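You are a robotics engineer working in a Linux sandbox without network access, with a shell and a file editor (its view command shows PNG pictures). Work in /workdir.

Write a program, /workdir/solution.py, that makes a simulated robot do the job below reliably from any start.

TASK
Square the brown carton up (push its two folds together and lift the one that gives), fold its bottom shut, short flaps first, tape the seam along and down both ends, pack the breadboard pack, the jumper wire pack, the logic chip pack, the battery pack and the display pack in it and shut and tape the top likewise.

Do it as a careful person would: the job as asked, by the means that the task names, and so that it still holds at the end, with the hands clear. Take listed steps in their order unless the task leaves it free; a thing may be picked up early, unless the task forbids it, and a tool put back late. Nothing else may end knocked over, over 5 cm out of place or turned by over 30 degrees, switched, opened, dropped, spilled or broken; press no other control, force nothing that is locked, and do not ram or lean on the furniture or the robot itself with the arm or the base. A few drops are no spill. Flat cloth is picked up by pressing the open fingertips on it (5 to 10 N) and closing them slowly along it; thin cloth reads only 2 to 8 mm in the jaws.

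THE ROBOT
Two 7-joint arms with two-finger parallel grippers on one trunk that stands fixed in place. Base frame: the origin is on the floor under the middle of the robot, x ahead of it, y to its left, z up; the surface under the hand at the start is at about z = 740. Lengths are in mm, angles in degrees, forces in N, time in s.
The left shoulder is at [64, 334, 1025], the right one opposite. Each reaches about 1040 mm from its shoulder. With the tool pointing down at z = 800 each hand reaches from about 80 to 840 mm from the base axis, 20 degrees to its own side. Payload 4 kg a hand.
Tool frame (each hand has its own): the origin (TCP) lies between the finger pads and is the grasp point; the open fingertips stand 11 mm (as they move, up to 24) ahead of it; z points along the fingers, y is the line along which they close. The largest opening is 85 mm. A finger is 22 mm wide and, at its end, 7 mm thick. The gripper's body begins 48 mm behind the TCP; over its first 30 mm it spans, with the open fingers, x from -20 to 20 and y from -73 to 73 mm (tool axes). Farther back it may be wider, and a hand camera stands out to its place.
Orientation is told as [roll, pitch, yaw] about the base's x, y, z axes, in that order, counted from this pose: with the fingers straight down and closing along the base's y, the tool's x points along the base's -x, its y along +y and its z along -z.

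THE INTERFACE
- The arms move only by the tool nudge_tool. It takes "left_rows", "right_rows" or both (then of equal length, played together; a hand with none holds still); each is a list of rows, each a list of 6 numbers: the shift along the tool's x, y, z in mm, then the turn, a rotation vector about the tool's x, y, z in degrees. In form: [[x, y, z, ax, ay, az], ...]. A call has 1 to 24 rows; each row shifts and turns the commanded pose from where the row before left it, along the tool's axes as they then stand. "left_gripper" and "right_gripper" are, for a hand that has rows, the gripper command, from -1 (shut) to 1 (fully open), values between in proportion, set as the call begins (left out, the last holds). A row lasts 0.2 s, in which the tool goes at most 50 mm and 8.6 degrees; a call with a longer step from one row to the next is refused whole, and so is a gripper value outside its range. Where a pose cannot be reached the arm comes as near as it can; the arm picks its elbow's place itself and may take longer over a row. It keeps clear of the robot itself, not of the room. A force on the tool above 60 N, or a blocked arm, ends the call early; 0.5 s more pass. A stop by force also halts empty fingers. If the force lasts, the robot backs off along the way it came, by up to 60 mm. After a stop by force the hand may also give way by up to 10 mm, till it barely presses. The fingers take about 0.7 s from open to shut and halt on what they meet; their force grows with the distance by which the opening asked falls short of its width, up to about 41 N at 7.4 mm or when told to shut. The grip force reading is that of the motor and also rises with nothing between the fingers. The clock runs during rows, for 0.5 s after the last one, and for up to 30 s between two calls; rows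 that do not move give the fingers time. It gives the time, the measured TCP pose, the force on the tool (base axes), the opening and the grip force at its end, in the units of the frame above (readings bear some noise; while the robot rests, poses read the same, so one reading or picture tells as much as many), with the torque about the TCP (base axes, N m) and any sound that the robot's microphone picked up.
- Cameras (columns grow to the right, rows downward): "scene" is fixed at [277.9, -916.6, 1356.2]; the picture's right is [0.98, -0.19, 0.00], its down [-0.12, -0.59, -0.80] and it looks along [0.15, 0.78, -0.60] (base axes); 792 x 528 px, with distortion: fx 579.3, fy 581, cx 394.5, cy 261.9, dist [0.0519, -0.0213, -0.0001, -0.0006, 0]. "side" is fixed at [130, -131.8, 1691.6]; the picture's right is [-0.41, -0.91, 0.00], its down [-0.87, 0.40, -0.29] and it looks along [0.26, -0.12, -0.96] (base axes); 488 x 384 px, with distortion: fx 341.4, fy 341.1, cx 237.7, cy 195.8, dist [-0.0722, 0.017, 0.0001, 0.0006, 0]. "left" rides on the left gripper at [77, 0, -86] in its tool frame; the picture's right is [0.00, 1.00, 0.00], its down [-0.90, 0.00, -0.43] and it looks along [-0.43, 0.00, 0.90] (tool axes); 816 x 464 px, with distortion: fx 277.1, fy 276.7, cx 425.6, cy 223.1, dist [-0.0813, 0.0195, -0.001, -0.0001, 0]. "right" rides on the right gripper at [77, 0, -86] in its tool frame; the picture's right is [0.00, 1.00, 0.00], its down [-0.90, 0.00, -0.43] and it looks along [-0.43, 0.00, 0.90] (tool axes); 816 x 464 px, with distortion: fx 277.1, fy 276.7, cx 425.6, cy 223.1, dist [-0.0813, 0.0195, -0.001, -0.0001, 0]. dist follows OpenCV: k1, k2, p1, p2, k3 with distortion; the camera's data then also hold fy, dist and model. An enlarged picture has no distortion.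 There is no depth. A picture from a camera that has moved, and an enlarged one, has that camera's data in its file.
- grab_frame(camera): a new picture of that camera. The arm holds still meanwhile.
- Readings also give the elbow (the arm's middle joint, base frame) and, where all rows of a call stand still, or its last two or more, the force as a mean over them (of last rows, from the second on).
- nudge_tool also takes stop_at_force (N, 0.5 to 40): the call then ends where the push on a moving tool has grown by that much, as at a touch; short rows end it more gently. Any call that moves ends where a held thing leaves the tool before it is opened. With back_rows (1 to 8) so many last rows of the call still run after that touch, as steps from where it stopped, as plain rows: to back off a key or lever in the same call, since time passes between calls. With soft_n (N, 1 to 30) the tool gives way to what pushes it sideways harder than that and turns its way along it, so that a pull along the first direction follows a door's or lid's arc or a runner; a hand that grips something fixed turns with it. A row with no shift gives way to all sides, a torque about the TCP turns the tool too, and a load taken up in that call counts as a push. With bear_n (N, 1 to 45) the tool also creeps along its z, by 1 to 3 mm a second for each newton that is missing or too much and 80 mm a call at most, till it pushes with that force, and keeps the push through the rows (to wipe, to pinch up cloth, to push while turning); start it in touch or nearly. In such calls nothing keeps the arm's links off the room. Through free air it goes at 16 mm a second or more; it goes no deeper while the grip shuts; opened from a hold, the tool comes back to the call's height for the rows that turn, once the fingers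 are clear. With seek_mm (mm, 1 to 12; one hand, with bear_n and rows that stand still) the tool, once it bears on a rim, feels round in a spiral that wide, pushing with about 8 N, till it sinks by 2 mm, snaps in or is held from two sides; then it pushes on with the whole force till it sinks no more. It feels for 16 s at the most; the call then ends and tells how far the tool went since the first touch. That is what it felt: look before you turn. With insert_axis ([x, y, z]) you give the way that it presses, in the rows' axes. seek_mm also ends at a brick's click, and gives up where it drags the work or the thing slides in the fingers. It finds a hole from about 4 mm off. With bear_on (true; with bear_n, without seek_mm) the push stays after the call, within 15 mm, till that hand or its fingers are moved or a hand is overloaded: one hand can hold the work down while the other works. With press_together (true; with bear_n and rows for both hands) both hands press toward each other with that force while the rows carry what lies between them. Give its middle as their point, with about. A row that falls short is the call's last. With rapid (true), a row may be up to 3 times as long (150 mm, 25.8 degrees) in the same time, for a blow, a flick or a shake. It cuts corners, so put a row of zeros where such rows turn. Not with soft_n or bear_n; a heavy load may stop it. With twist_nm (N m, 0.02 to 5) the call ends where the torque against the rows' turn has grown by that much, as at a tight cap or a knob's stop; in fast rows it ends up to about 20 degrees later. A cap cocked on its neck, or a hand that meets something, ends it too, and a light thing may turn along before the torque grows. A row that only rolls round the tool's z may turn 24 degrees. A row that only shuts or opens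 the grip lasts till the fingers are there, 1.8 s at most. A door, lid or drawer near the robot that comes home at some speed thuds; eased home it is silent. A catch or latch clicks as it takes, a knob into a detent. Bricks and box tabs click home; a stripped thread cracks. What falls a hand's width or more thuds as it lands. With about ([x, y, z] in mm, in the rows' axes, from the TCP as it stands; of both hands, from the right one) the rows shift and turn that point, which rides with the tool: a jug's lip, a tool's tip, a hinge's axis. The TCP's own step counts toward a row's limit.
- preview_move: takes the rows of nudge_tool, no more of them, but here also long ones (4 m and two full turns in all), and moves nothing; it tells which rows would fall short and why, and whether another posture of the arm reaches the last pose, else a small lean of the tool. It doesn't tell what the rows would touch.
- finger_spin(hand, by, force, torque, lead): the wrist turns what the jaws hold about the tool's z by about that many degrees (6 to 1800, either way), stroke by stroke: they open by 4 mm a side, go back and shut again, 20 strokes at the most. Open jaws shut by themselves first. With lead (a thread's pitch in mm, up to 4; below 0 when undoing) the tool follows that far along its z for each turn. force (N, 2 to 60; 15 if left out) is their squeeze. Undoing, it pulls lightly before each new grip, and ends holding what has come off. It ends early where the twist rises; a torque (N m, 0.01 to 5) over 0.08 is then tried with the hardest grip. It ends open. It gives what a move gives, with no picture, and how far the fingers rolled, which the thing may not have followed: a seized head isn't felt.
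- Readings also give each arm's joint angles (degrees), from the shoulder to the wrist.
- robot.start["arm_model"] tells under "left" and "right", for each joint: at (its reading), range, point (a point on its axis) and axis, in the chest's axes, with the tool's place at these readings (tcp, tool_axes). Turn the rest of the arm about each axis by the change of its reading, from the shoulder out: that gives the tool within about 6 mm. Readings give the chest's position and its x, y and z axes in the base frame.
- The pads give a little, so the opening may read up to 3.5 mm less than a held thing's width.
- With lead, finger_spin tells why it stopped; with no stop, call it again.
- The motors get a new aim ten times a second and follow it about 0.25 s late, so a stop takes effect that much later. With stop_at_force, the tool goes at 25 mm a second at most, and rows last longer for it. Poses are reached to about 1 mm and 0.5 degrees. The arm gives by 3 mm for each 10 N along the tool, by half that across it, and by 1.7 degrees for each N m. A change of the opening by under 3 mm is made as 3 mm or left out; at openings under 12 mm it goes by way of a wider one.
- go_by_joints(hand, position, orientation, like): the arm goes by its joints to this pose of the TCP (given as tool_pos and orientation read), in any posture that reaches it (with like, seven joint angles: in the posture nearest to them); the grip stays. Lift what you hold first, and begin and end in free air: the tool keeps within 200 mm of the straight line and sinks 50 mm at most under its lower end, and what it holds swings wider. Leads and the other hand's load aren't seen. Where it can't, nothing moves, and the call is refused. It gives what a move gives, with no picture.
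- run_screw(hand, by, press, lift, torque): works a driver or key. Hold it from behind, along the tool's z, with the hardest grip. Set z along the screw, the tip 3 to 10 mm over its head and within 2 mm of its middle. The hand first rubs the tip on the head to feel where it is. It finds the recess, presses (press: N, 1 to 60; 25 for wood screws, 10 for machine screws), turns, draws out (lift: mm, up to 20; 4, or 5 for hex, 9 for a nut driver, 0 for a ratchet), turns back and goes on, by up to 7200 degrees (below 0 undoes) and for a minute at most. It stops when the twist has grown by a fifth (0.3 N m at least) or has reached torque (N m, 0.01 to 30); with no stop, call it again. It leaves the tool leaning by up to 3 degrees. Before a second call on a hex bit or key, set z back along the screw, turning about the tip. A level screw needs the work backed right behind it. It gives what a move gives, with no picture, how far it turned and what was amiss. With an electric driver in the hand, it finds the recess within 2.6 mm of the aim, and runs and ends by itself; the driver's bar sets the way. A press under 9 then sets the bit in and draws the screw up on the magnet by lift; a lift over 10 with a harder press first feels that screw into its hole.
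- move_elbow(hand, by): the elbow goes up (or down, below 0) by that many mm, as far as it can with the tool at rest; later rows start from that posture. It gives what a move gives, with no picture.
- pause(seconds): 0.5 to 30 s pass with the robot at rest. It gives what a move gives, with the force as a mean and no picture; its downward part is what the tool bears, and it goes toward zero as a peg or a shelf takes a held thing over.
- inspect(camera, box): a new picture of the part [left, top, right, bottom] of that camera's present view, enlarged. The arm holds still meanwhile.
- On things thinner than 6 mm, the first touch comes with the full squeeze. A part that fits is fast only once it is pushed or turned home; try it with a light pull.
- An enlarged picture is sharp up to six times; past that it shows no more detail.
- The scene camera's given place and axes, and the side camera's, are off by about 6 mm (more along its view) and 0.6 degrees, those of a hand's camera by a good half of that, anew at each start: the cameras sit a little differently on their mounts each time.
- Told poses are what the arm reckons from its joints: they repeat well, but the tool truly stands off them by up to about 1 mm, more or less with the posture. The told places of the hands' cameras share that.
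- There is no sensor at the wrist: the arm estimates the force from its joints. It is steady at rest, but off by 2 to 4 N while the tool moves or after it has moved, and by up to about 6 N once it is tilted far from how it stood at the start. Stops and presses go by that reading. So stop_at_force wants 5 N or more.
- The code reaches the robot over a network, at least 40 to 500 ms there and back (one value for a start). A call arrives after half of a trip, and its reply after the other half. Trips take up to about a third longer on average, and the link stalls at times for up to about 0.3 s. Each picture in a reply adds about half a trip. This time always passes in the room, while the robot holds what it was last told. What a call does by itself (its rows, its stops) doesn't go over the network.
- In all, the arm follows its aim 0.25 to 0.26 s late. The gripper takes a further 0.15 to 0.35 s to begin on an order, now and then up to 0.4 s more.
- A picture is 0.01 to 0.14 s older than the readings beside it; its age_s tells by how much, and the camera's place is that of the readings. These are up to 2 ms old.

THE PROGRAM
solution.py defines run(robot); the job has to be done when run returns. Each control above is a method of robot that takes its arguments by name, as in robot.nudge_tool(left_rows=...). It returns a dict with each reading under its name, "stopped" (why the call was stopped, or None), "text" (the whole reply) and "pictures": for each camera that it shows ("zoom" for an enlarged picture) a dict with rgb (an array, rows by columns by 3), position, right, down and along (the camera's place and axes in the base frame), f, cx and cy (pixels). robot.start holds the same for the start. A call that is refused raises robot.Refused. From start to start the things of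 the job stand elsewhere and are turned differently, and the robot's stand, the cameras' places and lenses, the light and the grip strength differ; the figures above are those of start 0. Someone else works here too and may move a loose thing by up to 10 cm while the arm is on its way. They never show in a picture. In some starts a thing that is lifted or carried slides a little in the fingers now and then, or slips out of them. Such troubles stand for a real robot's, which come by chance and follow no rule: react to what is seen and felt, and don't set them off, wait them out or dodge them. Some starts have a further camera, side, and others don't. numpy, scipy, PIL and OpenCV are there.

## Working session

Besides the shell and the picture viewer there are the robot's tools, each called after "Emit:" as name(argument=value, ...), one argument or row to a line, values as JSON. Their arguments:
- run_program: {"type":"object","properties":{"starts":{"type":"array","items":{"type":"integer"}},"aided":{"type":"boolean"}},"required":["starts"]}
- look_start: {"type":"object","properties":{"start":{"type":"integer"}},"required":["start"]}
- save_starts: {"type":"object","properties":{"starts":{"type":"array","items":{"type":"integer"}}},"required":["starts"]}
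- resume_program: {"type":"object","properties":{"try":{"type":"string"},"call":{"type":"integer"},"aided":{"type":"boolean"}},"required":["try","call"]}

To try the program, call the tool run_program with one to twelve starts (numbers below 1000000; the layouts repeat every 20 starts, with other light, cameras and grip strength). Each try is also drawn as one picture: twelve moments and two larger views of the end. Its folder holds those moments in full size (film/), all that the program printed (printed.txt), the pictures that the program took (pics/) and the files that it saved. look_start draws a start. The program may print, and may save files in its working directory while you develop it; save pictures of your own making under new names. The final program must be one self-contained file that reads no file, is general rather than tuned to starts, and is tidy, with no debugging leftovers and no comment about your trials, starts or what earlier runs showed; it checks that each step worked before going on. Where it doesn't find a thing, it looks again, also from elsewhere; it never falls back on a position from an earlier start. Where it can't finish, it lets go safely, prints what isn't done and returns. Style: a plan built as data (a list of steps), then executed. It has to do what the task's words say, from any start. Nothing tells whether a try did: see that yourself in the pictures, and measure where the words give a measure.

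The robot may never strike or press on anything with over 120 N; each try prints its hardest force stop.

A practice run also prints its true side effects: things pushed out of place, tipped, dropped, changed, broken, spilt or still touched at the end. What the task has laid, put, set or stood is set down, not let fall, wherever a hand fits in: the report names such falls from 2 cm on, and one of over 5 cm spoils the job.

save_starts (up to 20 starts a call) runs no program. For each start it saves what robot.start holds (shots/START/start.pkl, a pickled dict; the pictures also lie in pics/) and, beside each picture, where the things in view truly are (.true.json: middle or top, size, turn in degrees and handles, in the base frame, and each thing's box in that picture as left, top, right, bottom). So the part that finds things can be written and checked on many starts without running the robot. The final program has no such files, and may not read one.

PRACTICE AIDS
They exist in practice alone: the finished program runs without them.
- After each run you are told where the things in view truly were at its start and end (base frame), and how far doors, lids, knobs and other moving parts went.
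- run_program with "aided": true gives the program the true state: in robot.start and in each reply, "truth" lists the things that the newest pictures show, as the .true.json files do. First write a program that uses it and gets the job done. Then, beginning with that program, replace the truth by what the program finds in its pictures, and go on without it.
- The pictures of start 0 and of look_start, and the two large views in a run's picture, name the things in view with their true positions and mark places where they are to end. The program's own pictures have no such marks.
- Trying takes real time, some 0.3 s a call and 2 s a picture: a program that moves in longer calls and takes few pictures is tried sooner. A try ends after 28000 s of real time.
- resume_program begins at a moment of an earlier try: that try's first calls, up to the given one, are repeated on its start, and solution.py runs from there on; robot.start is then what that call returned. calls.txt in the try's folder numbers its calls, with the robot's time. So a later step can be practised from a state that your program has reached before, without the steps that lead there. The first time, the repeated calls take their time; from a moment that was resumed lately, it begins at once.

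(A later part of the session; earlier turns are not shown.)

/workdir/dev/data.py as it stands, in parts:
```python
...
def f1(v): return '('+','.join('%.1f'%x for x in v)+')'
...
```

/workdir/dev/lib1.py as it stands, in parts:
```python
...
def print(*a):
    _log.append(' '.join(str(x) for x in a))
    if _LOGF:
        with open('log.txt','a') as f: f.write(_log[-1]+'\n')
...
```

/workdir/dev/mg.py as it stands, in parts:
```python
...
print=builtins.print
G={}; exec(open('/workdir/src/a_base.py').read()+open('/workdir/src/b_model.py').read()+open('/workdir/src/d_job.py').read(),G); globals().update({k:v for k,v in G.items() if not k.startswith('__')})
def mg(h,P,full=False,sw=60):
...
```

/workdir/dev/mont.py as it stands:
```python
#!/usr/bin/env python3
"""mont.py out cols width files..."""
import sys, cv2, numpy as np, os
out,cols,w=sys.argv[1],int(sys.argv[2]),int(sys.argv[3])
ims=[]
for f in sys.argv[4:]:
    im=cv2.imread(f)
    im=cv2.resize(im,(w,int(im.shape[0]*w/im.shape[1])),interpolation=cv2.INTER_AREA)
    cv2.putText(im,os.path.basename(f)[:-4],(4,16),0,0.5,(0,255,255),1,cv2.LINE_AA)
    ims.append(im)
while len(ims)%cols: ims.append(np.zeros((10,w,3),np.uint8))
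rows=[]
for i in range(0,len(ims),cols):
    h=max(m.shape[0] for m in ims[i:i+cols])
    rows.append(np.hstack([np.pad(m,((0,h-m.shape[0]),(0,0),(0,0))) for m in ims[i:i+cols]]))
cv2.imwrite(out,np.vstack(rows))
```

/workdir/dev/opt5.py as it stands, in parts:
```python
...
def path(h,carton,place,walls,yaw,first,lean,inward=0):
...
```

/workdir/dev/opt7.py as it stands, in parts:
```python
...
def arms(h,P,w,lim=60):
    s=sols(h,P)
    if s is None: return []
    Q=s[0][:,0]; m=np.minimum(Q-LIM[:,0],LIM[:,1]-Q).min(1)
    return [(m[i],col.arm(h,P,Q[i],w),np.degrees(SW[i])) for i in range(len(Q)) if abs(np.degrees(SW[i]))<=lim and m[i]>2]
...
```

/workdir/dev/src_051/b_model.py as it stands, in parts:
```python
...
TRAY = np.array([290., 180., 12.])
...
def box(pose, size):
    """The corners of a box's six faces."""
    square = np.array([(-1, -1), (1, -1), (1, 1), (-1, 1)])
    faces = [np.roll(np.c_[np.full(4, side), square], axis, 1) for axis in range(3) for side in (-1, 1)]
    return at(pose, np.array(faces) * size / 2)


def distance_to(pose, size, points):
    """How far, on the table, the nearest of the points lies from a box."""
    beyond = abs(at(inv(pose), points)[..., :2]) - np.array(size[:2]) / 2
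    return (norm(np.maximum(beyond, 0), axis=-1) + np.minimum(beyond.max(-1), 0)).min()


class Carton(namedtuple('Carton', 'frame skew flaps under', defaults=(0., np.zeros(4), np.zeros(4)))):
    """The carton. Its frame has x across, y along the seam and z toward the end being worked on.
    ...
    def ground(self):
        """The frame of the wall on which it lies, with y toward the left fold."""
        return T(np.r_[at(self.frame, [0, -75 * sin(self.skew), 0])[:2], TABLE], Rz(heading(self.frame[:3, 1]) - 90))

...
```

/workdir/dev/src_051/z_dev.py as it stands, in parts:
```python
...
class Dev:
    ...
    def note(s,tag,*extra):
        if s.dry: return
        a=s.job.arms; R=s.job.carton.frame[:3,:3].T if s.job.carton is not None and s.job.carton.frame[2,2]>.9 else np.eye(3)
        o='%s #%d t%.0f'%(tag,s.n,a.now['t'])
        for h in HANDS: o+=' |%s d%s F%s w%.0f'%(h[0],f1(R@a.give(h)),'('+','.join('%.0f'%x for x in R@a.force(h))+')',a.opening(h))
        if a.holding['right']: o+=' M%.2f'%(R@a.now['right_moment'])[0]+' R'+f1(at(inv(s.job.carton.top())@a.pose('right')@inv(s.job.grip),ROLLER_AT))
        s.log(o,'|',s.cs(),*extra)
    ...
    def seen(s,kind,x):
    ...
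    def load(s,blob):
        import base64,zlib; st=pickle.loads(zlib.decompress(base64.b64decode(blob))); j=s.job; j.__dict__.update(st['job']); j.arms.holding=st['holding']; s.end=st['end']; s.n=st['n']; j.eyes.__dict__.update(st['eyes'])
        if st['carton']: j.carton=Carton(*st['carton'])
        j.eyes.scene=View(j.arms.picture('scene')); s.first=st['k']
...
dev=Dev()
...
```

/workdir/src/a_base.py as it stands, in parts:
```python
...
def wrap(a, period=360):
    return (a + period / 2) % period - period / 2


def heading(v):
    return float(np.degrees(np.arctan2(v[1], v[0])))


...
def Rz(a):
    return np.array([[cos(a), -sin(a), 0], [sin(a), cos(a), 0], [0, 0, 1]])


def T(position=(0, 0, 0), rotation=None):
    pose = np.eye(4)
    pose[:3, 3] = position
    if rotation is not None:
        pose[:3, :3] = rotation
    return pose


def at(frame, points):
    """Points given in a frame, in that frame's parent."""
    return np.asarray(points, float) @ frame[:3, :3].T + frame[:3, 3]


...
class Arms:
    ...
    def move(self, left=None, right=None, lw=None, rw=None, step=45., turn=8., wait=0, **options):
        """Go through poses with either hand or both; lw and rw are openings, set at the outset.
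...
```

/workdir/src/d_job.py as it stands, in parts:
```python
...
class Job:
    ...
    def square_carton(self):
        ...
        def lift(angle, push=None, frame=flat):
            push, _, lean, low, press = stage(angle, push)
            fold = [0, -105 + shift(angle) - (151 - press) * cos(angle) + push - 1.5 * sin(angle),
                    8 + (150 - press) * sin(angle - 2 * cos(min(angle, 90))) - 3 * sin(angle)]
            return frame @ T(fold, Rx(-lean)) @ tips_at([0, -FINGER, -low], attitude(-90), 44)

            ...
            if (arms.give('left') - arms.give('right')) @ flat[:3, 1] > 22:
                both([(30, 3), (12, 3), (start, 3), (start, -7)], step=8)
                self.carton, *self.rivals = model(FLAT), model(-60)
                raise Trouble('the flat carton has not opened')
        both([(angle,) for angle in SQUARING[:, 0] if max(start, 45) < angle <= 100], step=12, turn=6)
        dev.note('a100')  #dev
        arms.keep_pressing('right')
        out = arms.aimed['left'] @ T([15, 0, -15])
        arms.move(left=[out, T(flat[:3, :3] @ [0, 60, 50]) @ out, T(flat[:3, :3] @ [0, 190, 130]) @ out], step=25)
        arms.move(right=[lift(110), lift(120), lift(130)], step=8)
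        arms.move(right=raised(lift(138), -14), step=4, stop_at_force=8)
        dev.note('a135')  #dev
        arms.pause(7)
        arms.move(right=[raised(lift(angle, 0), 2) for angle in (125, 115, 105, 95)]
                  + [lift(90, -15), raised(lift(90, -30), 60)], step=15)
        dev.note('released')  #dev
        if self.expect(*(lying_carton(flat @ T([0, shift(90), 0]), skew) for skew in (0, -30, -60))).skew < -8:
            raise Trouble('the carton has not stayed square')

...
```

```bash
cd /workdir && cat src/c_real.py && grep -n "TRAY\b" src/b_model.py && grep -n "def distance_to" -A8 src/*.py | cut -d- -f3- && sed -n 188,203p src/c_eyes.py; ls runs/056_start104/pics | head; cat dev/v_pack.py | head -30
```

```text
class Eyes:
    """Takes pictures and finds the things in them."""

    def __init__(self, arms):
        self.arms = arms
        self.fitted = {hand: [] for hand in HANDS}      # each fit of a hand camera's place, and how well it fitted
        self.mounts = {}
        for hand in HANDS:
            if arms.now['t'] > 1: continue  #dev
            self.calibrate(hand, arms.now['pictures'][hand])
        self.scene = None       # the fixed camera's view when the carton was last measured
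        self.looked = None      # and the time of it

    def calibrate(self, hand, picture):
        """Improve the camera's place on the hand by a picture of the open fingers."""
        self.fitted[hand].append(find_mount(picture, self.arms.pose(hand)))
        poses, shares = zip(*self.fitted[hand])
        place = np.average([pose[:3, 3] for pose in poses], 0, np.power(shares, 8) + 1e-9)
        self.mounts[hand] = T(place, poses[-1][:3, :3])

    def view(self, hand):
        picture = self.arms.picture(hand)
        if self.arms.opening(hand) > OPEN - 1 and len(self.fitted[hand]) < 5:
            self.calibrate(hand, picture)
        view = View(picture, self.arms.pose(hand) @ self.mounts[hand])
        view.hide_fingers(self.arms.pose(hand), self.arms.opening(hand))
        return view

    def survey(self):
        """The table's front and right edges, the tray, the flat carton and the gun; None for what isn't found."""
        left, right = self.view('left'), self.view('right')
        front, side = table_edges([left, right])
        carton, share, _ = carton_in(left, lying_carton(T([450, -195, TABLE]), FLAT), 250, range(-48, 49, 6))
        dev.seen('survey', (front, side, share, [m[1] for h in HANDS for m in self.fitted[h]]))  #dev
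        return front, side, front and tray_in(left, front), carton if share > 0.5 else None, gun_on_table(right)

    def carton(self, hand, guesses):
        """The carton by the model that fits best, or None. The first model has the benefit of the doubt."""
        view = self.view(hand)
        fits = [carton_in(view, guess) for guess in guesses]
        best = int(np.argmax([share + 3 * cover + 0.12 * (number == 0) for number, (_, share, cover) in enumerate(fits)]))
        found, share, cover = fits[best]
        dev.seen('carton', (guesses, fits, best))  #dev
        if share < 0.45 or cover < 0.7:
            return None
        self.scene = View(self.arms.picture('scene'))
        self.looked = self.arms.now['t']
        return found

    def just_looked(self):
        return self.looked == self.arms.now['t']

    def carton_has_moved(self, carton):
        """Whether the fixed camera now sees the mat where it saw the carton."""
        view = View(self.arms.picture('scene'))
        card = (silhouette(view, carton.corners(), 1) > 0) & card_mask(self.scene)
        bared = card & open_mat(view)
        if self.arms.holding['left']:
            bared &= silhouette(view, box(self.arms.pose('left'), np.full(3, 110)), 1) == 0
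        count = cv2.morphologyEx(bared.astype(np.uint8), cv2.MORPH_OPEN, np.ones((2, 2), np.uint8)).sum()
        dev.seen('moved', count)  #dev
        return count > max(150, 0.025 * card.sum())

    def tape(self, top, end):
        share = tape_share(self.view('left'), top, end)
        dev.seen('tape', (top, end, share))  #dev
        return share > (0.75 if end else 0.93)

    def gun(self, near):
        found = gun_on_table(self.view('right'))
        dev.seen('gun', found)  #dev
        return found if found is not None and norm(found[:3, 3] - near[:3, 3]) < 350 else None

    def grip(self, grip):
        """How the right hand holds the gun by now; None if that is far from how it did."""
        found = gun_in_hand(self.view('right'), self.arms.pose('right'), grip)
        dev.seen('grip', (grip, found))  #dev
        return found

    def pack(self, name, near, reach, tray=None):
        """A pack near a point: at that height, or, with the tray given, in the tray or on the mat beside it."""
        view, pack = self.view('left'), PACKS[name]
        found = pack_in(view, pack, near if tray is None else np.r_[near[:2], TRAY_FLOOR + pack.size[2] / 2], reach)
        if found is not None and tray is not None and distance_to(tray, TRAY, found[:3, 3]) > 0:
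            found = pack_in(view, pack, np.r_[found[:2, 3], TABLE + pack.size[2] / 2], 20)
        dev.seen('pack', (name, near, found))  #dev
        return found


18:TRAY = np.array([290., 180., 12.])
src/b_model.py:37:def distance_to(pose, size, points):
    """How far, on the table, the nearest of the points lies from a box."""
    beyond = abs(at(inv(pose), points)[..., :2]) - np.array(size[:2]) / 2
    return (norm(np.maximum(beyond, 0), axis=-1) + np.minimum(beyond.max(-1), 0)).min()


class Carton(namedtuple('Carton', 'frame skew flaps under', defaults=(0., np.zeros(4), np.zeros(4)))):
    """The carton. Its frame has x across, y along the seam and z toward the end being worked on.

    return [np.percentile(edges, 20) if len(edges) > 10 else None for edges in (fronts, rights)]


def tray_in(view, front):
    """The pose of the black tray."""
    image, seen, places = view.from_above([front + 250, 60, TABLE + 8], 330, 2)
    _, saturation, value = colours(image)
    mat = np.median(value[mat_mask(image) & seen]) if (mat_mask(image) & seen).any() else 0.5
    dark = seen & (places[..., 0] > front - 8) & (value < 0.75 * mat) & ~tinted(image, (90, 250), 0.17) & (saturation < 0.45)
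    dark = cv2.morphologyEx(dark.astype(np.uint8), cv2.MORPH_OPEN, np.ones((2, 2), np.uint8))
    for patch in cv2.findContours(dark, cv2.RETR_EXTERNAL, cv2.CHAIN_APPROX_SIMPLE)[0]:
        centre, size, turn = cv2.minAreaRect(places[patch[:, 0, 1], patch[:, 0, 0], :2].astype(np.float32))
        if (abs(np.sort(size)[::-1] - TRAY[:2]) < 30).all():
            return T([*centre, TABLE + TRAY[2] / 2], Rz(turn + 90 * (size[1] > size[0])))
    return None

000_left.json
000_left.png
000_right.json
000_right.png
000_scene.json
000_scene.png
000_side.json
000_side.png
005_left.json
005_left.png
from data import *
E=[]; LAY={}
for run in survey_runs():
    L=layout(run); R=records(run); RR=records(run,'right'); l=[k for k in R if k['kind']=='survey'][-1]; r=[k for k in RR if k['kind']=='survey'][-1]
    ed=table_edges([view_of(l),view_of(r)]); tr=tray_in(view_of(l),ed[0]); t=L['black goods tray']; LAY[int(run[9:])]=dict(L=L,edges=ed)
    o='%s edges %s tray %s'%(run[9:],f1(ed),None if tr is None else (f1(tr[:2,3]-t['centre'][:2]),'%.1f'%wrap(heading(tr[:,0])-t['yaw']-90,180)))
    for k in R:
        if k['kind']!='packs': continue
        v=view_of(k)
        for n,p in PACKS.items():
            t0=time.time(); f=pack_in(v,p,np.r_[t['centre'][:2],744+p.size[2]/2],200)
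            if f is None: o+=' %s None %.2f'%(n[:3],dev_rim[1]); continue
            e=np.r_[f[:2,3]-L[n]['centre'][:2],wrap(heading(f[:,0])-L[n]['yaw']-90,180),dev_rim[1:]]; E.append(e)
            if norm(e[:2])>5 or abs(e[2])>1.5 or e[3]<.6 or e[4]<.7: o+=' %s %s %.2f %.2f'%(n[:3],f1(e[:3]),e[3],e[4])
    print(o)
pickle.dump(LAY,open('/workdir/dev/layouts.pkl','wb'))
np.set_printoptions(precision=2); E=np.array(E); print(E.mean(0),E.std(0),time.time()-t0)
for run in ('045_start2','044_start13'):
  for k in records(run):
    if k['kind'] in PACKS and k['kind'] in k['truth']:
        p=PACKS[k['kind']]; t=k['truth'][k['kind']]; v=view_of(k)
        if t['centre'][2]>880: f=pack_in_hand(v,p,k['guess']@T([np.random.uniform(-12,12),0,np.random.uniform(0,8)],Ry(np.random.uniform(-8,8)))@T(rotation=Rz(0 if (lastf[:3,0]@lastP[:3,0])*(k['guess'][:3,0]@tool(k['now'],'left')[:3,0])>0 else 180))); x=np.array(dev_rim[2:])
        else: f=pack_in(v,p,np.r_[k['guess'][:2,3],t['centre'][2]],110); x=np.array(dev_rim[1:]); lastf=f; lastP=tool(k['now'],'left')
        if t['centre'][2]>880: print(k['n'],k['kind'][:5],t['centre'][2],None if f is None else (f1(f[:3,3]-t['centre']),'%.1f'%wrap(heading(f[:,0])-t['yaw']-90,180)),x)
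```

```bash
cd /workdir && cat dev/data.py | head -40; cat > dev/v_tray.py <<'E'
from data import *
import glob,sys,os
LAY=pickle.load(open('/workdir/dev/layouts.pkl','rb'))
for d in sorted(glob.glob('/workdir/runs/05[1-9]_start*')+glob.glob('/workdir/runs/06*_start*')):
    run=os.path.basename(d)
    if not os.path.exists(d+'/seen.pkl'): continue
    K=[k for k in pickle.load(open(d+'/seen.pkl','rb')) if k['kind']=='survey']
    if not K: continue
    n=int(run.split('start')[1]); t=LAY[n%20]['L']['black goods tray']
    f=sorted(glob.glob(d+'/pics/*_left.png'))[1]
    js=json.load(open(f[:-3]+'json')); 
    print(run,os.path.basename(f),K[0]['pic'],list(js)[:12]); break
E
./py dev/v_tray.py
```

```text
import sys,glob,json,pickle,re,os,time,numpy as np,cv2,builtins
from PIL import Image
np.set_printoptions(precision=1,suppress=True,linewidth=170)
def f1(v): return '('+','.join('%.1f'%x for x in v)+')'
G={}; exec(''.join(open('/workdir/src/%s.py'%n).read() for n in('a_base','b_model','c_view','c_eyes')),G); globals().update({k:v for k,v in G.items() if not k.startswith('__')})
def pic(f):
    d=json.load(open(f[:-4]+'.json')); d['rgb']=np.array(Image.open(f).convert('RGB')); return d
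def tool(now,h): return T(now[h+'_tool_pos'],Rotation.from_euler('xyz',now[h+'_orientation'],degrees=True).as_matrix()@DOWN)
_M={}
def mounts(run):
    s=int(run.split('start')[1])
    if s not in _M:
        f='/workdir/runs/%s/mounts2.pkl'%run
        if os.path.exists(f): _M[s]=pickle.load(open(f,'rb'))
        else:
            st=pickle.load(open('/workdir/shots/%d/start.pkl'%s,'rb')); _M[s]={h:find_mount(st['pictures'][h],tool(st,h))[0] for h in HANDS}; pickle.dump(_M[s],open(f,'wb'))
    return _M[s]
def records(run,hand='left'):
    """kept records with their views"""
    d='/workdir/runs/'+run; K=pickle.load(open(d+'/kept.pkl','rb')); files=[f for f in sorted(glob.glob(d+'/pics/*_%s.png'%hand)) if '/000_' not in f]
    pos=[np.array(json.load(open(f[:-4]+'.json'))['position']) for f in files]; used=len(files)
    out=[]
    for k in K[::-1]:
        if (k['kind']=='gun' or (k['kind']=='survey' and k['guess']=='right'))!=(hand=='right'): continue
        c=at(tool(k['now'],hand),CAMERA_AT)
        j=[i for i in range(used) if norm(pos[i]-c)<2.5]
        if j: used=j[-1]; k['file']=files[used]; k['run']=run; k['hand']=hand; out.append(k)
    return out[::-1]
def view_of(k):
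    v=View(pic(k['file']),tool(k['now'],k['hand'])@mounts(k['run'])[k['hand']]); v.hide_fingers(tool(k['now'],k['hand']),k['now'][k['hand']+'_opening']); return v
def carton_truth(run):
    o={}
    for l in open('/workdir/runs/%s/log.txt'%run):
        m=re.match(r'\s+carton #(\d+) (\(.*?\)) yaw (\S+) moved (\(.*?\)) (\S+) skew (\S+) flaps (\(.*?\))',l)
        if m: o[int(m[1])]=dict(mid=np.array(eval(m[2])),dy=float(m[5]),skew=float(m[6]),flaps=np.array(eval(m[7])))
    return o
def montage(ims,cols,w=480,out='/workdir/view/a.png'):
    h=int(w*ims[0].shape[0]/ims[0].shape[1]); ims=[cv2.resize(np.ascontiguousarray(i),(w,h),interpolation=cv2.INTER_AREA) for i in ims]; ims+=[ims[0]*0]*(-len(ims)%cols)
    Image.fromarray(np.vstack([np.hstack(ims[i:i+cols]) for i in range(0,len(ims),cols)]).astype(np.uint8)).save(out)
def dots(view,points,im=None,col=(255,0,255),s=2):
051_start12 005_left.png (4, 'right') ['position', 'right', 'down', 'along', 'f', 'cx', 'cy', 'fy', 'dist', 'model', 'age_s']
```

```bash
cd /workdir && cat > dev/v_tray.py <<'E'
from data import *
LAY=pickle.load(open('/workdir/dev/layouts.pkl','rb'))
o=[]
for d in sorted(glob.glob('/workdir/runs/05[1-9]_start*')+glob.glob('/workdir/runs/06*_start*')):
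    run=os.path.basename(d)
    if not os.path.exists(d+'/state_1.pkl'): continue
    st=pickle.load(open(d+'/state_1.pkl','rb')); tr=st['job']['tray']
    n=int(run.split('start')[1]); t=LAY[n%20]['L']['black goods tray']
    if tr is None: continue
    o.append('%s %s %.1f'%(run[1:3]+'/'+run[9:],f1(tr[:2,3]-t['centre'][:2]),wrap(heading(tr[:,0])-t['yaw']-90,180)))
print(' | '.join(o))
st=pickle.load(open('/workdir/runs/056_start104/state_1.pkl','rb')); tr=st['job']['tray']
K=pickle.load(open('/workdir/runs/056_start104/seen.pkl','rb'))
c=[k for k in K if k['kind']=='carton'][1]; C=Carton(*c['x'][1][0][0]); flat=C.ground()
ls=[(v,136 if abs(v)<=30 else 106,0) for v in range(-120,121,10)]
t=LAY[4]['L']['black goods tray']; print(t); TT=T(t['centre'],Rz(t['yaw']+90))
print(distance_to(tr,TRAY,at(flat,ls)),distance_to(TT,TRAY,at(flat,ls)), flat[:2,3], box(TT,TRAY)[...,:2].reshape(-1,2)[::2], at(flat,[(29,135,0),(22,113,0),(22,135,0)]))
E
./py dev/v_tray.py
```

```text
51/12 (2.6,1.6) -0.4 | 51/13 (3.0,4.1) -0.4 | 51/16 (4.6,4.8) -0.2 | 51/17 (3.6,3.2) 0.2 | 51/18 (0.8,4.3) 0.1 | 51/23 (5.4,2.5) -0.1 | 51/24 (3.1,2.5) -0.9 | 51/27 (2.1,3.4) 0.7 | 51/30 (2.4,1.2) -0.4 | 51/5 (0.2,1.1) -0.5 | 55/40 (2.5,2.2) 0.1 | 55/41 (4.1,1.4) -0.2 | 55/42 (2.2,1.2) 0.8 | 55/46 (2.9,2.8) 0.5 | 55/48 (10.5,4.3) -2.5 | 55/49 (5.7,1.4) -0.7 | 55/51 (3.3,3.4) 0.3 | 55/54 (1.9,5.0) -1.0 | 55/55 (5.7,0.5) -0.2 | 55/56 (6.1,7.4) -0.4 | 55/58 (4.5,2.2) -0.2 | 55/59 (4.0,2.0) -1.0 | 56/100 (6.1,1.9) 0.5 | 56/101 (1.1,3.7) 0.5 | 56/102 (3.8,1.2) -0.6 | 56/103 (3.0,2.2) 0.3 | 56/104 (7.0,3.4) -0.7 | 56/105 (2.1,3.3) -0.2 | 56/106 (0.7,3.2) 0.8 | 56/107 (-0.9,2.8) 0.5 | 56/108 (5.6,5.6) -2.4 | 56/109 (0.5,2.8) -0.0
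{'name': 'black goods tray', 'centre': [492.0, 9.0, 746.0], 'size': [180.0, 290.0, 12.0], 'yaw': -172.0, 'tilt': 0, 'foot_top_z': [740.0, 752.0]}
5.556386880030402 -0.19136426745694735 [ 404.7 -272.2] [[ 382.7  140.1]
 [ 560.9  165.1]
 [ 423.1 -147.1]
 [ 601.3 -122.1]
 [ 382.7  140.1]
 [ 423.1 -147.1]
 [ 560.9  165.1]
 [ 601.3 -122.1]
 [ 382.7  140.1]
 [ 601.3 -122.1]
 [ 382.7  140.1]
 [ 601.3 -122.1]] [[ 420.5 -135.   740. ]
 [ 415.7 -157.6  740. ]
 [ 413.5 -135.7  740. ]]
```

```bash
cd /workdir && ls runs/056_start107/film/ | tr '\n' ' ' && sed -n 46,57p runs/056_start107/calls.txt | tr '\n' ';'; ./py dev/mont.py view/a.png 2 780 $(ls runs/056_start107/film/* | sed -n '5,8p'); grep -h "^a100\|^a135" runs/05[156]*/log.txt | cut -c1-150
```

```text
00_0s.png 01_28s.png 02_47s.png 03_64s.png 04_83s.png 05_103s.png 06_127s.png 07_143s.png 08_166s.png 09_190s.png 10_211s.png 11_249s.png 46 91.6 s nudge_tool;47 93.2 s nudge_tool;48 96.7 s nudge_tool;49 99.9 s nudge_tool;50 103.2 s nudge_tool;51 105.6 s nudge_tool;52 113.3 s pause;53 117.3 s nudge_tool;54 119.3 s nudge_tool;55 124.5 s nudge_tool;56 124.8 s grab_frame;57 126.5 s grab_frame;a100 #39 t79 |l d(0.5,2.1,0.0) F(-0,5,1) w44 |r d(-0.1,-2.0,3.5) F(-2,-3,7) w44 | C(416,-343,748)y-99 t3 lw=103
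a135 #42 t88 |l d(0.0,0.0,0.0) F(-1,0,2) w44 |r d(0.0,0.0,0.0) F(-2,-0,2) w44 | C(417,-336,742)y-98 t0
a100 #76 t153 |l d(1.4,0.9,1.5) F(2,6,-2) w44 |r d(1.0,-1.6,2.9) F(-1,-4,6) w44 | C(490,-282,749)y-82 t4 lw=104
a135 #79 t163 |l d(0.0,0.0,0.0) F(2,1,-1) w44 |r d(0.0,0.0,0.0) F(-1,1,2) w44 | C(488,-273,742)y-82 t0 lw=135
a100 #36 t66 |l d(0.8,1.3,-0.3) F(0,3,-3) w44 |r d(1.6,-0.9,2.5) F(1,-0,9) w45 | lw=107
a135 #39 t74 |l d(0.0,0.0,0.0) F(-1,-1,-1) w44 |r d(0.0,0.0,0.0) F(2,1,2) w44 | lw=135
a100 #36 t79 |l d(-0.7,1.5,0.4) F(-1,5,-2) w44 |r d(1.6,-2.4,3.5) F(5,-5,7) w45 | C(404,-256,749)y-77 t4 lw=104
a135 #39 t88 |l d(0.0,0.0,0.0) F(0,-1,-2) w44 |r d(0.0,0.0,0.0) F(4,0,1) w45 | C(402,-249,742)y-77 t0 lw=135
a100 #39 t76 |l d(0.6,1.7,0.2) F(-1,5,-1) w44 |r d(0.1,-2.1,3.5) F(-1,-3,8) w44 | lw=104
a135 #42 t84 |l d(0.0,0.0,0.0) F(1,0,-0) w44 |r d(0.0,0.0,0.0) F(-0,-2,2) w44 | lw=135
a100 #15 t43 |l d(-0.3,1.9,-0.2) F(-2,4,-3) w44 |r d(0.5,-1.4,3.9) F(1,-5,7) w44 | C(421,-258,748)y-81 t3 lw=103
a135 #18 t51 |l d(0.0,0.0,0.0) F(-2,-1,-2) w44 |r d(0.0,0.0,0.0) F(-0,-0,1) w44 | C(419,-252,742)y-81 t0 lw=135
a100 #48 t98 |l d(1.3,1.8,0.7) F(-2,5,-2) w44 |r d(-0.4,-2.2,2.6) F(-2,-4,9) w44 | C(411,-364,748)y-85 t4 lw=104
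a135 #51 t107 |l d(0.0,0.0,0.0) F(-0,-0,-0) w44 |r d(0.0,0.0,0.0) F(-2,2,0) w44 | C(410,-355,742)y-85 t0 lw=135
a100 #39 t85 |l d(-0.4,1.1,0.1) F(-0,4,1) w45 |r d(-0.7,-1.5,5.6) F(2,-4,12) w44 | C(394,-350,748)y-84 t4 lw=104
a135 #42 t94 |l d(0.0,0.0,0.0) F(0,-1,1) w45 |r d(0.0,0.0,0.0) F(2,-2,1) w43 | C(394,-344,742)y-84 t0 lw=135
a100 #38 t77 |l d(-0.6,1.7,0.6) F(-1,8,0) w44 |r d(2.1,-2.1,1.7) F(2,-2,10) w44 | lw=104
a135 #41 t85 |l d(0.0,0.0,0.0) F(0,1,0) w44 |r d(0.0,0.0,0.0) F(-0,2,3) w44 | lw=135
a100 #36 t68 |l d(0.1,0.9,0.9) F(-1,3,-2) w44 |r d(0.3,-2.9,4.7) F(-1,-5,7) w44 | C(483,-285,748)y-68 t4 lw=102
a135 #39 t76 |l d(0.0,0.0,0.0) F(0,-1,-1) w44 |r d(0.0,0.0,0.0) F(0,2,2) w44 | C(479,-276,742)y-68 t0 lw=135
a100 #16 t49 |l d(3.8,2.4,0.6) F(2,5,4) w44 |r d(0.8,-2.5,5.0) F(-2,-4,11) w46 | C(488,-302,746)y-90 t2 lw=102
a135 #19 t57 |l d(0.0,0.0,0.0) F(2,-1,4) w44 |r d(0.0,0.0,0.0) F(-3,-2,1) w45 | C(486,-294,742)y-90 t0 lw=135
a100 #36 t69 |l d(0.1,2.0,0.3) F(1,4,-2) w44 |r d(1.9,-1.6,4.1) F(-0,-2,10) w44 | lw=103
a135 #39 t78 |l d(0.0,0.0,0.0) F(2,0,-1) w44 |r d(0.0,0.0,0.0) F(-1,0,2) w44 | lw=135
a100 #17 t55 |l d(2.0,2.3,0.8) F(1,2,-2) w44 |r d(-0.3,-1.2,4.4) F(-2,-5,10) w44 | lw=103
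a135 #20 t64 |l d(0.0,0.0,0.0) F(2,-4,-0) w44 |r d(0.0,0.0,0.0) F(-0,-1,1) w44 | lw=135
a100 #36 t82 |l d(0.7,1.6,0.3) F(-1,6,-1) w44 |r d(1.6,-1.7,3.1) F(1,-6,7) w44 | lw=103
a135 #39 t91 |l d(0.0,0.0,0.0) F(-1,-2,0) w44 |r d(0.0,0.0,0.0) F(-1,-0,1) w44 | lw=135
a100 #36 t71 |l d(0.5,1.5,0.1) F(-0,5,-2) w44 |r d(0.8,-3.1,2.4) F(0,-3,4) w44 | C(483,-324,747)y-87 t3 lw=103
a135 #39 t79 |l d(0.0,0.0,0.0) F(0,-1,-0) w44 |r d(0.0,0.0,0.0) F(-1,-0,0) w44 | C(482,-316,742)y-87 t0 lw=135
a100 #36 t78 |l d(1.2,1.5,-0.2) F(-1,5,-2) w44 |r d(1.5,-1.9,3.5) F(3,-6,6) w44 | C(555,-342,748)y-80 t3 lw=103
a135 #39 t87 |l d(0.0,0.0,0.0) F(-2,1,-1) w44 |r d(0.0,0.0,0.0) F(1,-1,3) w44 | C(553,-335,742)y-80 t0 lw=135
a100 #16 t48 |l d(1.5,2.8,-0.3) F(1,5,2) w44 |r d(0.0,-1.8,4.6) F(-2,-0,13) w44 | lw=102
a135 #19 t56 |l d(0.0,0.0,0.0) F(1,-0,0) w44 |r d(0.0,0.0,0.0) F(-0,1,3) w43 | lw=135
a100 #36 t72 |l d(-0.9,1.5,0.8) F(-0,4,-0) w44 |r d(2.2,-2.5,3.1) F(-1,-4,5) w45 | lw=103
a135 #39 t81 |l d(0.0,0.0,0.0) F(-2,-2,-1) w44 |r d(0.0,0.0,0.0) F(1,1,1) w44 | lw=135
a100 #36 t81 |l d(0.8,0.7,1.3) F(0,4,-2) w44 |r d(0.9,-2.8,2.7) F(3,-7,7) w44 | lw=104
a135 #39 t90 |l d(0.0,0.0,0.0) F(1,0,-2) w44 |r d(0.0,0.0,0.0) F(0,-3,1) w44 | lw=135
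a100 #39 t82 |l d(0.5,0.9,0.0) F(1,4,-1) w44 |r d(0.5,-0.2,3.0) F(1,-3,7) w44 | lw=107
a135 #42 t90 |l d(0.0,0.0,0.0) F(0,-0,0) w44 |r d(0.0,0.0,0.0) F(-1,0,-2) w44 | lw=135
a100 #36 t74 |l d(1.6,2.1,0.4) F(0,3,-1) w44 |r d(1.2,-2.4,3.1) F(1,-4,8) w45 | lw=104
a135 #39 t82 |l d(0.0,0.0,0.0) F(-2,-1,-2) w44 |r d(0.0,0.0,0.0) F(-1,0,0) w45 | lw=135
a100 #36 t73 |l d(1.7,2.4,0.5) F(-2,8,0) w44 |r d(1.2,-1.5,2.4) F(3,-4,7) w44 | 
a135 #39 t81 |l d(0.0,0.0,0.0) F(-2,2,1) w44 |r d(0.0,0.0,0.0) F(1,1,1) w44 | 
a100 #16 t45 |l d(0.5,0.7,-0.2) F(-2,5,-2) w44 |r d(-0.7,-2.2,3.8) F(1,-3,7) w44 | 
a135 #19 t53 |l d(0.0,0.0,0.0) F(1,0,-2) w44 |r d(0.0,0.0,0.0) F(1,1,-1) w44 | 
a100 #36 t78 |l d(1.0,2.7,-0.2) F(-1,4,-2) w44 |r d(2.2,-2.6,2.3) F(3,-4,5) w44 | 
a135 #39 t87 |l d(0.0,0.0,0.0) F(0,-0,-0) w44 |r d(0.0,0.0,0.0) F(2,0,-1) w44 | 
a100 #16 t42 |l d(1.1,1.2,0.5) F(-1,5,1) w44 |r d(0.5,-1.3,3.5) F(-0,-4,10) w44 | 
a135 #19 t50 |l d(0.0,0.0,0.0) F(0,-2,0) w44 |r d(0.0,0.0,0.0) F(1,1,2) w44 | 
a100 #39 t85 |l d(1.2,1.3,2.6) F(-2,5,3) w44 |r d(-0.6,-2.6,2.8) F(1,-5,8) w44 | 
a135 #42 t93 |l d(0.0,0.0,0.0) F(-1,-1,-1) w44 |r d(0.0,0.0,0.0) F(1,-1,0) w44 | 
a100 #36 t74 |l d(-0.0,1.4,1.0) F(-4,6,-1) w44 |r d(-0.0,-2.8,4.5) F(2,-5,5) w44 | 
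a135 #39 t83 |l d(0.0,0.0,0.0) F(-0,-1,0) w44 |r d(0.0,0.0,0.0) F(-1,0,2) w44 | 
a100 #17 t45 |l d(0.4,0.0,0.8) F(1,5,-2) w44 |r d(-0.1,-1.8,3.7) F(3,-2,9) w44 | 
a135 #20 t54 |l d(0.0,0.0,0.0) F(-0,-2,-1) w44 |r d(0.0,0.0,0.0) F(2,0,2) w44 | 
a100 #48 t97 |l d(0.7,1.7,-0.4) F(1,5,-5) w44 |r d(0.8,-1.5,4.7) F(-2,-5,10) w45 | 
a135 #51 t106 |l d(-0.5,-0.4,-0.1) F(-1,-0,0) w44 |r d(1.1,-0.3,1.0) F(-3,-1,1) w44 | 
a100 #36 t72 |l d(0.5,1.3,0.1) F(1,6,-0) w44 |r d(1.5,-2.8,3.3) F(2,-5,6) w44 | 
a135 #39 t81 |l d(0.0,0.0,0.0) F(0,0,1) w44 |r d(0.0,0.0,0.0) F(2,-0,0) w44 | 
a100 #36 t80 |l d(1.0,1.9,0.6) F(-0,4,0) w44 |r d(1.4,-2.4,2.9) F(2,-4,7) w44 | 
a135 #39 t89 |l d(0.0,0.0,0.0) F(0,-2,0) w44 |r d(0.0,0.0,0.0) F(1,-0,2) w44 | 
```

View /workdir/view/a.png

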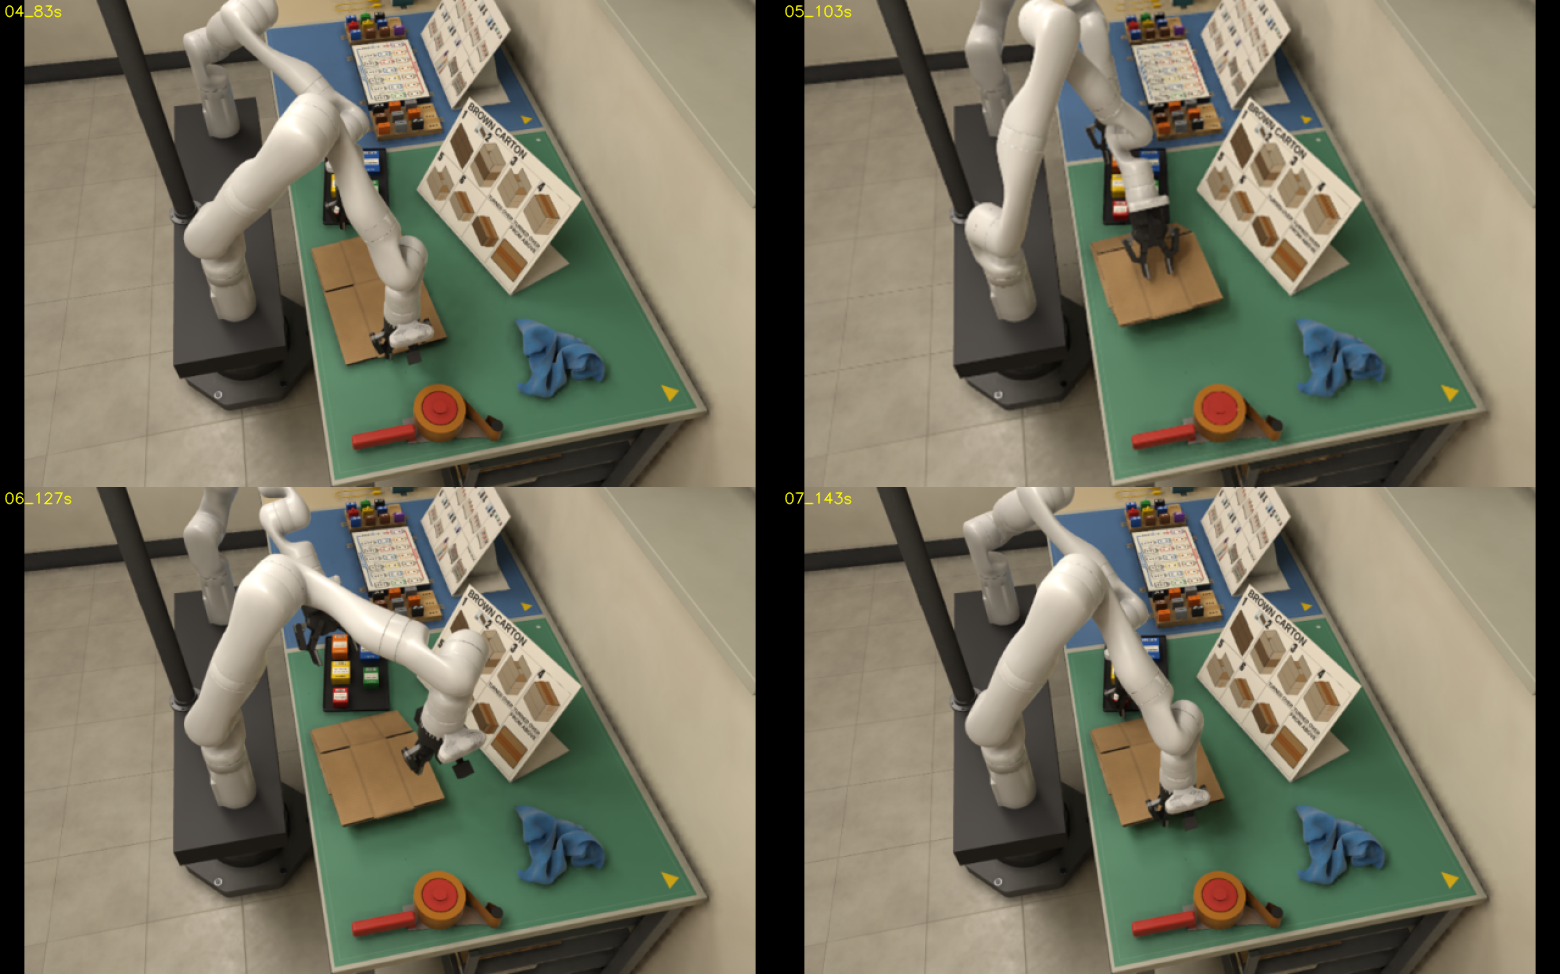

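```bash
cd /workdir && cp -r src dev/src_056 && python3 - <<'E'
p='src/d_job.py'; s=open(p).read()
s=s.replace("""@ out], step=25)
        arms.move(right=[lift(110), lift(120), lift(130)], step=8)
""","""@ out], step=25)
        dev.note('alone')  #dev
        arms.move(right=[lift(110), lift(120), lift(130)], step=8)
        dev.note('a130')  #dev
""")
open(p,'w').write(s)
E
cat > dev/m_sq.py <<'E'
def setup(job): dev.last=1
E
./build dev/m_sq.py; grep -n "def keep_pressing" -A12 src/a_base.py
```

```text
286:    def keep_pressing(self, hand):
287-        self.bearing[hand] = self.aimed[hand]
288-
289-    def fly(self, hand, pose, like=None):
290-        """Go to a pose by the joints, into a posture like the one given, else into the plain one."""
291-        angles = Rotation.from_matrix(pose[:3, :3] @ DOWN).as_euler('xyz', degrees=True)
292-        self.call('go_by_joints', hand=hand, position=pose[:3, 3].tolist(), orientation=angles.tolist(),
293-                  like=like or plain_posture(hand, pose).tolist())
294-        self.take_stock(hand)
295-
296-    def go(self, **goals):
297-        """Move through free air; an arm that has got twisted rises first and then goes by the joints."""
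298-        for hand in HANDS:
```

Emit:
run_program(
  starts=[107],
  aided=true,
)

```text
start 107: the program ran to its end; ended at 115 s after 48 calls; force stops 0; side effects: none; picture: runs/057_start107/film.png
truly, at the start (base frame, mm): brown carton middle [386.0, -276.0, 742.0], turned -84.0 degrees; breadboard pack middle [463.0, 83.0, 753.0], turned 170.0 degrees; brown carton inside top [347.0, -280.0, 818.0], turned -84.0 degrees; jumper wire pack middle [381.0, 107.0, 758.0], turned 170.0 degrees; logic chip pack middle [446.0, -30.0, 756.0], turned 170.0 degrees; battery pack middle [366.0, 5.0, 757.0], turned 170.0 degrees; display pack middle [351.0, -84.0, 755.0], turned 170.0 degrees; black goods tray middle [410.0, 11.0, 746.0], turned 170.0 degrees; brown carton back top flap middle [485.0, -417.0, 751.0], turned to 0.0 degrees (shut 90.0, open 0.0); brown carton back wall middle [401.0, -425.0, 751.0], turned to 178.0 degrees (shut 90.0, open 0.0); brown carton right wall middle [404.0, -455.0, 744.0], turned to 2.0 degrees (shut 90.0, open 0.0); brown carton front top flap middle [470.0, -267.0, 742.0], turned to 0.0 degrees (shut 90.0, open 0.0); brown carton back bottom flap middle [318.0, -433.0, 751.0], turned to 0.0 degrees (shut 90.0, open 0.0); brown carton left top flap middle [463.0, -238.0, 748.0], turned to 0.0 degrees (shut 90.0, open 0.0); brown carton left wall middle [383.0, -246.0, 748.0], turned to 2.0 degrees (shut 90.0, open 0.0); brown carton right bottom flap middle [325.0, -463.0, 744.0], turned to -0.0 degrees (shut 90.0, open 0.0)
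truly, at the end (base frame, mm): brown carton middle [392.0, -335.0, 742.0], turned -84.0 degrees; breadboard pack middle [463.0, 83.0, 753.0], turned 170.0 degrees; brown carton inside top [353.0, -339.0, 818.0], turned -84.0 degrees; jumper wire pack middle [381.0, 107.0, 758.0], turned 170.0 degrees; logic chip pack middle [446.0, -30.0, 756.0], turned 170.0 degrees; battery pack middle [366.0, 5.0, 757.0], turned 170.0 degrees; display pack middle [351.0, -84.0, 755.0], turned 170.0 degrees; brown carton back wall middle [392.0, -331.0, 895.0], turned to 88.5 degrees (shut 90.0, open 0.0); brown carton back bottom flap middle [308.0, -340.0, 895.0], turned to 0.0 degrees (shut 90.0, open 0.0); brown carton left bottom flap middle [302.0, -235.0, 819.0], turned to -0.0 degrees (shut 90.0, open 0.0); brown carton left wall middle [381.0, -227.0, 819.0], turned to 91.5 degrees (shut 90.0, open 0.0); brown carton back top flap middle [475.0, -323.0, 895.0], turned to 0.0 degrees (shut 90.0, open 0.0); brown carton left top flap middle [461.0, -219.0, 819.0], turned to -0.0 degrees (shut 90.0, open 0.0); brown carton right top flap middle [482.0, -431.0, 819.0], turned to -0.0 degrees (shut 90.0, open 0.0); brown carton right wall middle [403.0, -439.0, 819.0], turned to 91.5 degrees (shut 90.0, open 0.0); brown carton right bottom flap middle [323.0, -447.0, 819.0], turned to -0.0 degrees (shut 90.0, open 0.0)
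truly, parts that move: brown carton back top flap turns from 90 (shut) to 0 (open) degrees: 0 at the start, 0 to 0 on the way, 0 at the end; brown carton back wall turns from 90 (shut) to 0 (open) degrees: 178 at the start, 45.1 to 178 on the way, 88.5 at the end; brown carton right wall turns from 90 (shut) to 0 (open) degrees: 2 at the start, 2 to 134.9 on the way, 91.5 at the end; brown carton front top flap turns from 90 (shut) to 0 (open) degrees: 0 at the start, 0 to 0.1 on the way, 0.1 at the end; brown carton back bottom flap turns from 90 (shut) to 0 (open) degrees: 0 at the start, 0 to 0 on the way, 0 at the end; brown carton left top flap turns from 90 (shut) to 0 (open) degrees: 0 at the start, 0 to 0 on the way, -0 at the end; brown carton left wall turns from 90 (shut) to 0 (open) degrees: 2 at the start, 2 to 134.9 on the way, 91.5 at the end; brown carton right bottom flap turns from 90 (shut) to 0 (open) degrees: -0 at the start, -0 to -0 on the way, -0 at the end
The carton is packed, and taped at the bottom and at the top.
```

```bash
cd /workdir && cut -c1-190 runs/057_start107/log.txt
```

```text
== 0 find the things (after call 0, t0)
  survey #4 [228.0, -790.0, 0.85, 1.0, 1.0, 0.94, 1.0]
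== 1 square the carton up (after call 4, t21)
  carton #7 0 of 0.72/0.95 at (395.0,-348.1) yaw 5.6 moved (2.5,3.3) skew -85.9 flaps [ 0. -0. -0.  0.] err (1.5,2.4,1.2)
  gun #12 (436.7,-590.7) 1 err (1.7,2.3) -0.6
  gun #14 (436.7,-591.0) 2 err (1.7,2.0) -0.5
  J#16 right [-90  51 -43 128 -33  -6  99]
gun #19 t46 |l d(0.4,-0.2,-0.3) F(2,2,-2) w85 |r d(-0.4,-0.1,0.8) F(1,-1,-3) w22 M-0.04 R(62.3,-305.9,-202.9) | lw=2
  grip #21 (-0.9,-1.0,-0.1) lean 32.3
  TXT#23 stopped in row 7 (right hand): touch
laid #23 t51 |l d(0.0,0.0,0.0) F(-0,2,-3) w85 |r d(0.0,0.0,0.0) F(-1,0,-1) w22 M-0.05 R(23.6,-433.1,-180.9) | lw=2 (0.8,0.0)
  gun #26 (430.0,-714.2) -0 err (2.0,1.8) -0.4
  carton #29 0 of 0.72/0.96 at (394.1,-347.7) yaw 5.7 moved (-0.9,0.4) skew -86.3 flaps [ 0. -0. -0.  0.] err (0.6,2.8,0.8)
down #35 t73 |l d(-0.5,0.4,0.1) F(0,0,0) w44 |r d(-0.8,-0.2,0.1) F(-0,1,3) w44 | lw=2
straight #36 t75 |l d(0.3,3.5,-0.6) F(-1,6,-0) w44 |r d(-0.3,-3.7,0.5) F(2,-6,0) w44 | lw=2
a30 #37 t80 |l d(0.4,5.5,-1.6) F(-0,9,-3) w41 |r d(0.1,-4.3,2.4) F(0,-6,-0) w44 | lw=30
a45 #38 t82 |l d(-0.1,3.3,-2.0) F(-2,5,-3) w41 |r d(-0.2,-2.0,1.4) F(1,-4,-0) w44 | lw=44
a100 #39 t85 |l d(0.4,1.6,0.6) F(-1,6,-3) w44 |r d(-0.0,-1.9,3.6) F(-1,-6,8) w44 | lw=104
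alone #40 t88 |l d(0.3,0.3,-0.0) F(1,0,-2) w44 |r d(0.2,-0.3,0.8) F(-2,-3,3) w44 | lw=100
a130 #41 t92 |l d(0.1,0.0,-0.2) F(1,-0,-2) w44 |r d(0.0,-0.5,0.8) F(-0,-2,3) w44 | lw=128
  TXT#42 stopped in row 7 (right hand): touch
a135 #42 t94 |l d(0.0,0.0,0.0) F(1,-0,-2) w44 |r d(0.0,0.0,0.0) F(-2,-1,3) w44 | lw=135
released #44 t106 |l d(0.0,-0.1,-0.1) F(1,-0,-2) w44 |r d(0.0,0.3,0.1) F(-3,-1,-1) w44 | lw=92
  carton #47 0 of 0.87/0.97 0.17/0.78 0.87/0.97 0.26/0.77 at (391.6,-331.3) yaw 5.8 moved (-2.5,16.6) skew 1.5 flaps [-0. -0.  0.  0.] err (-0.4,1.7,-0.7)
DONE t113 calls 48 pics 13
```

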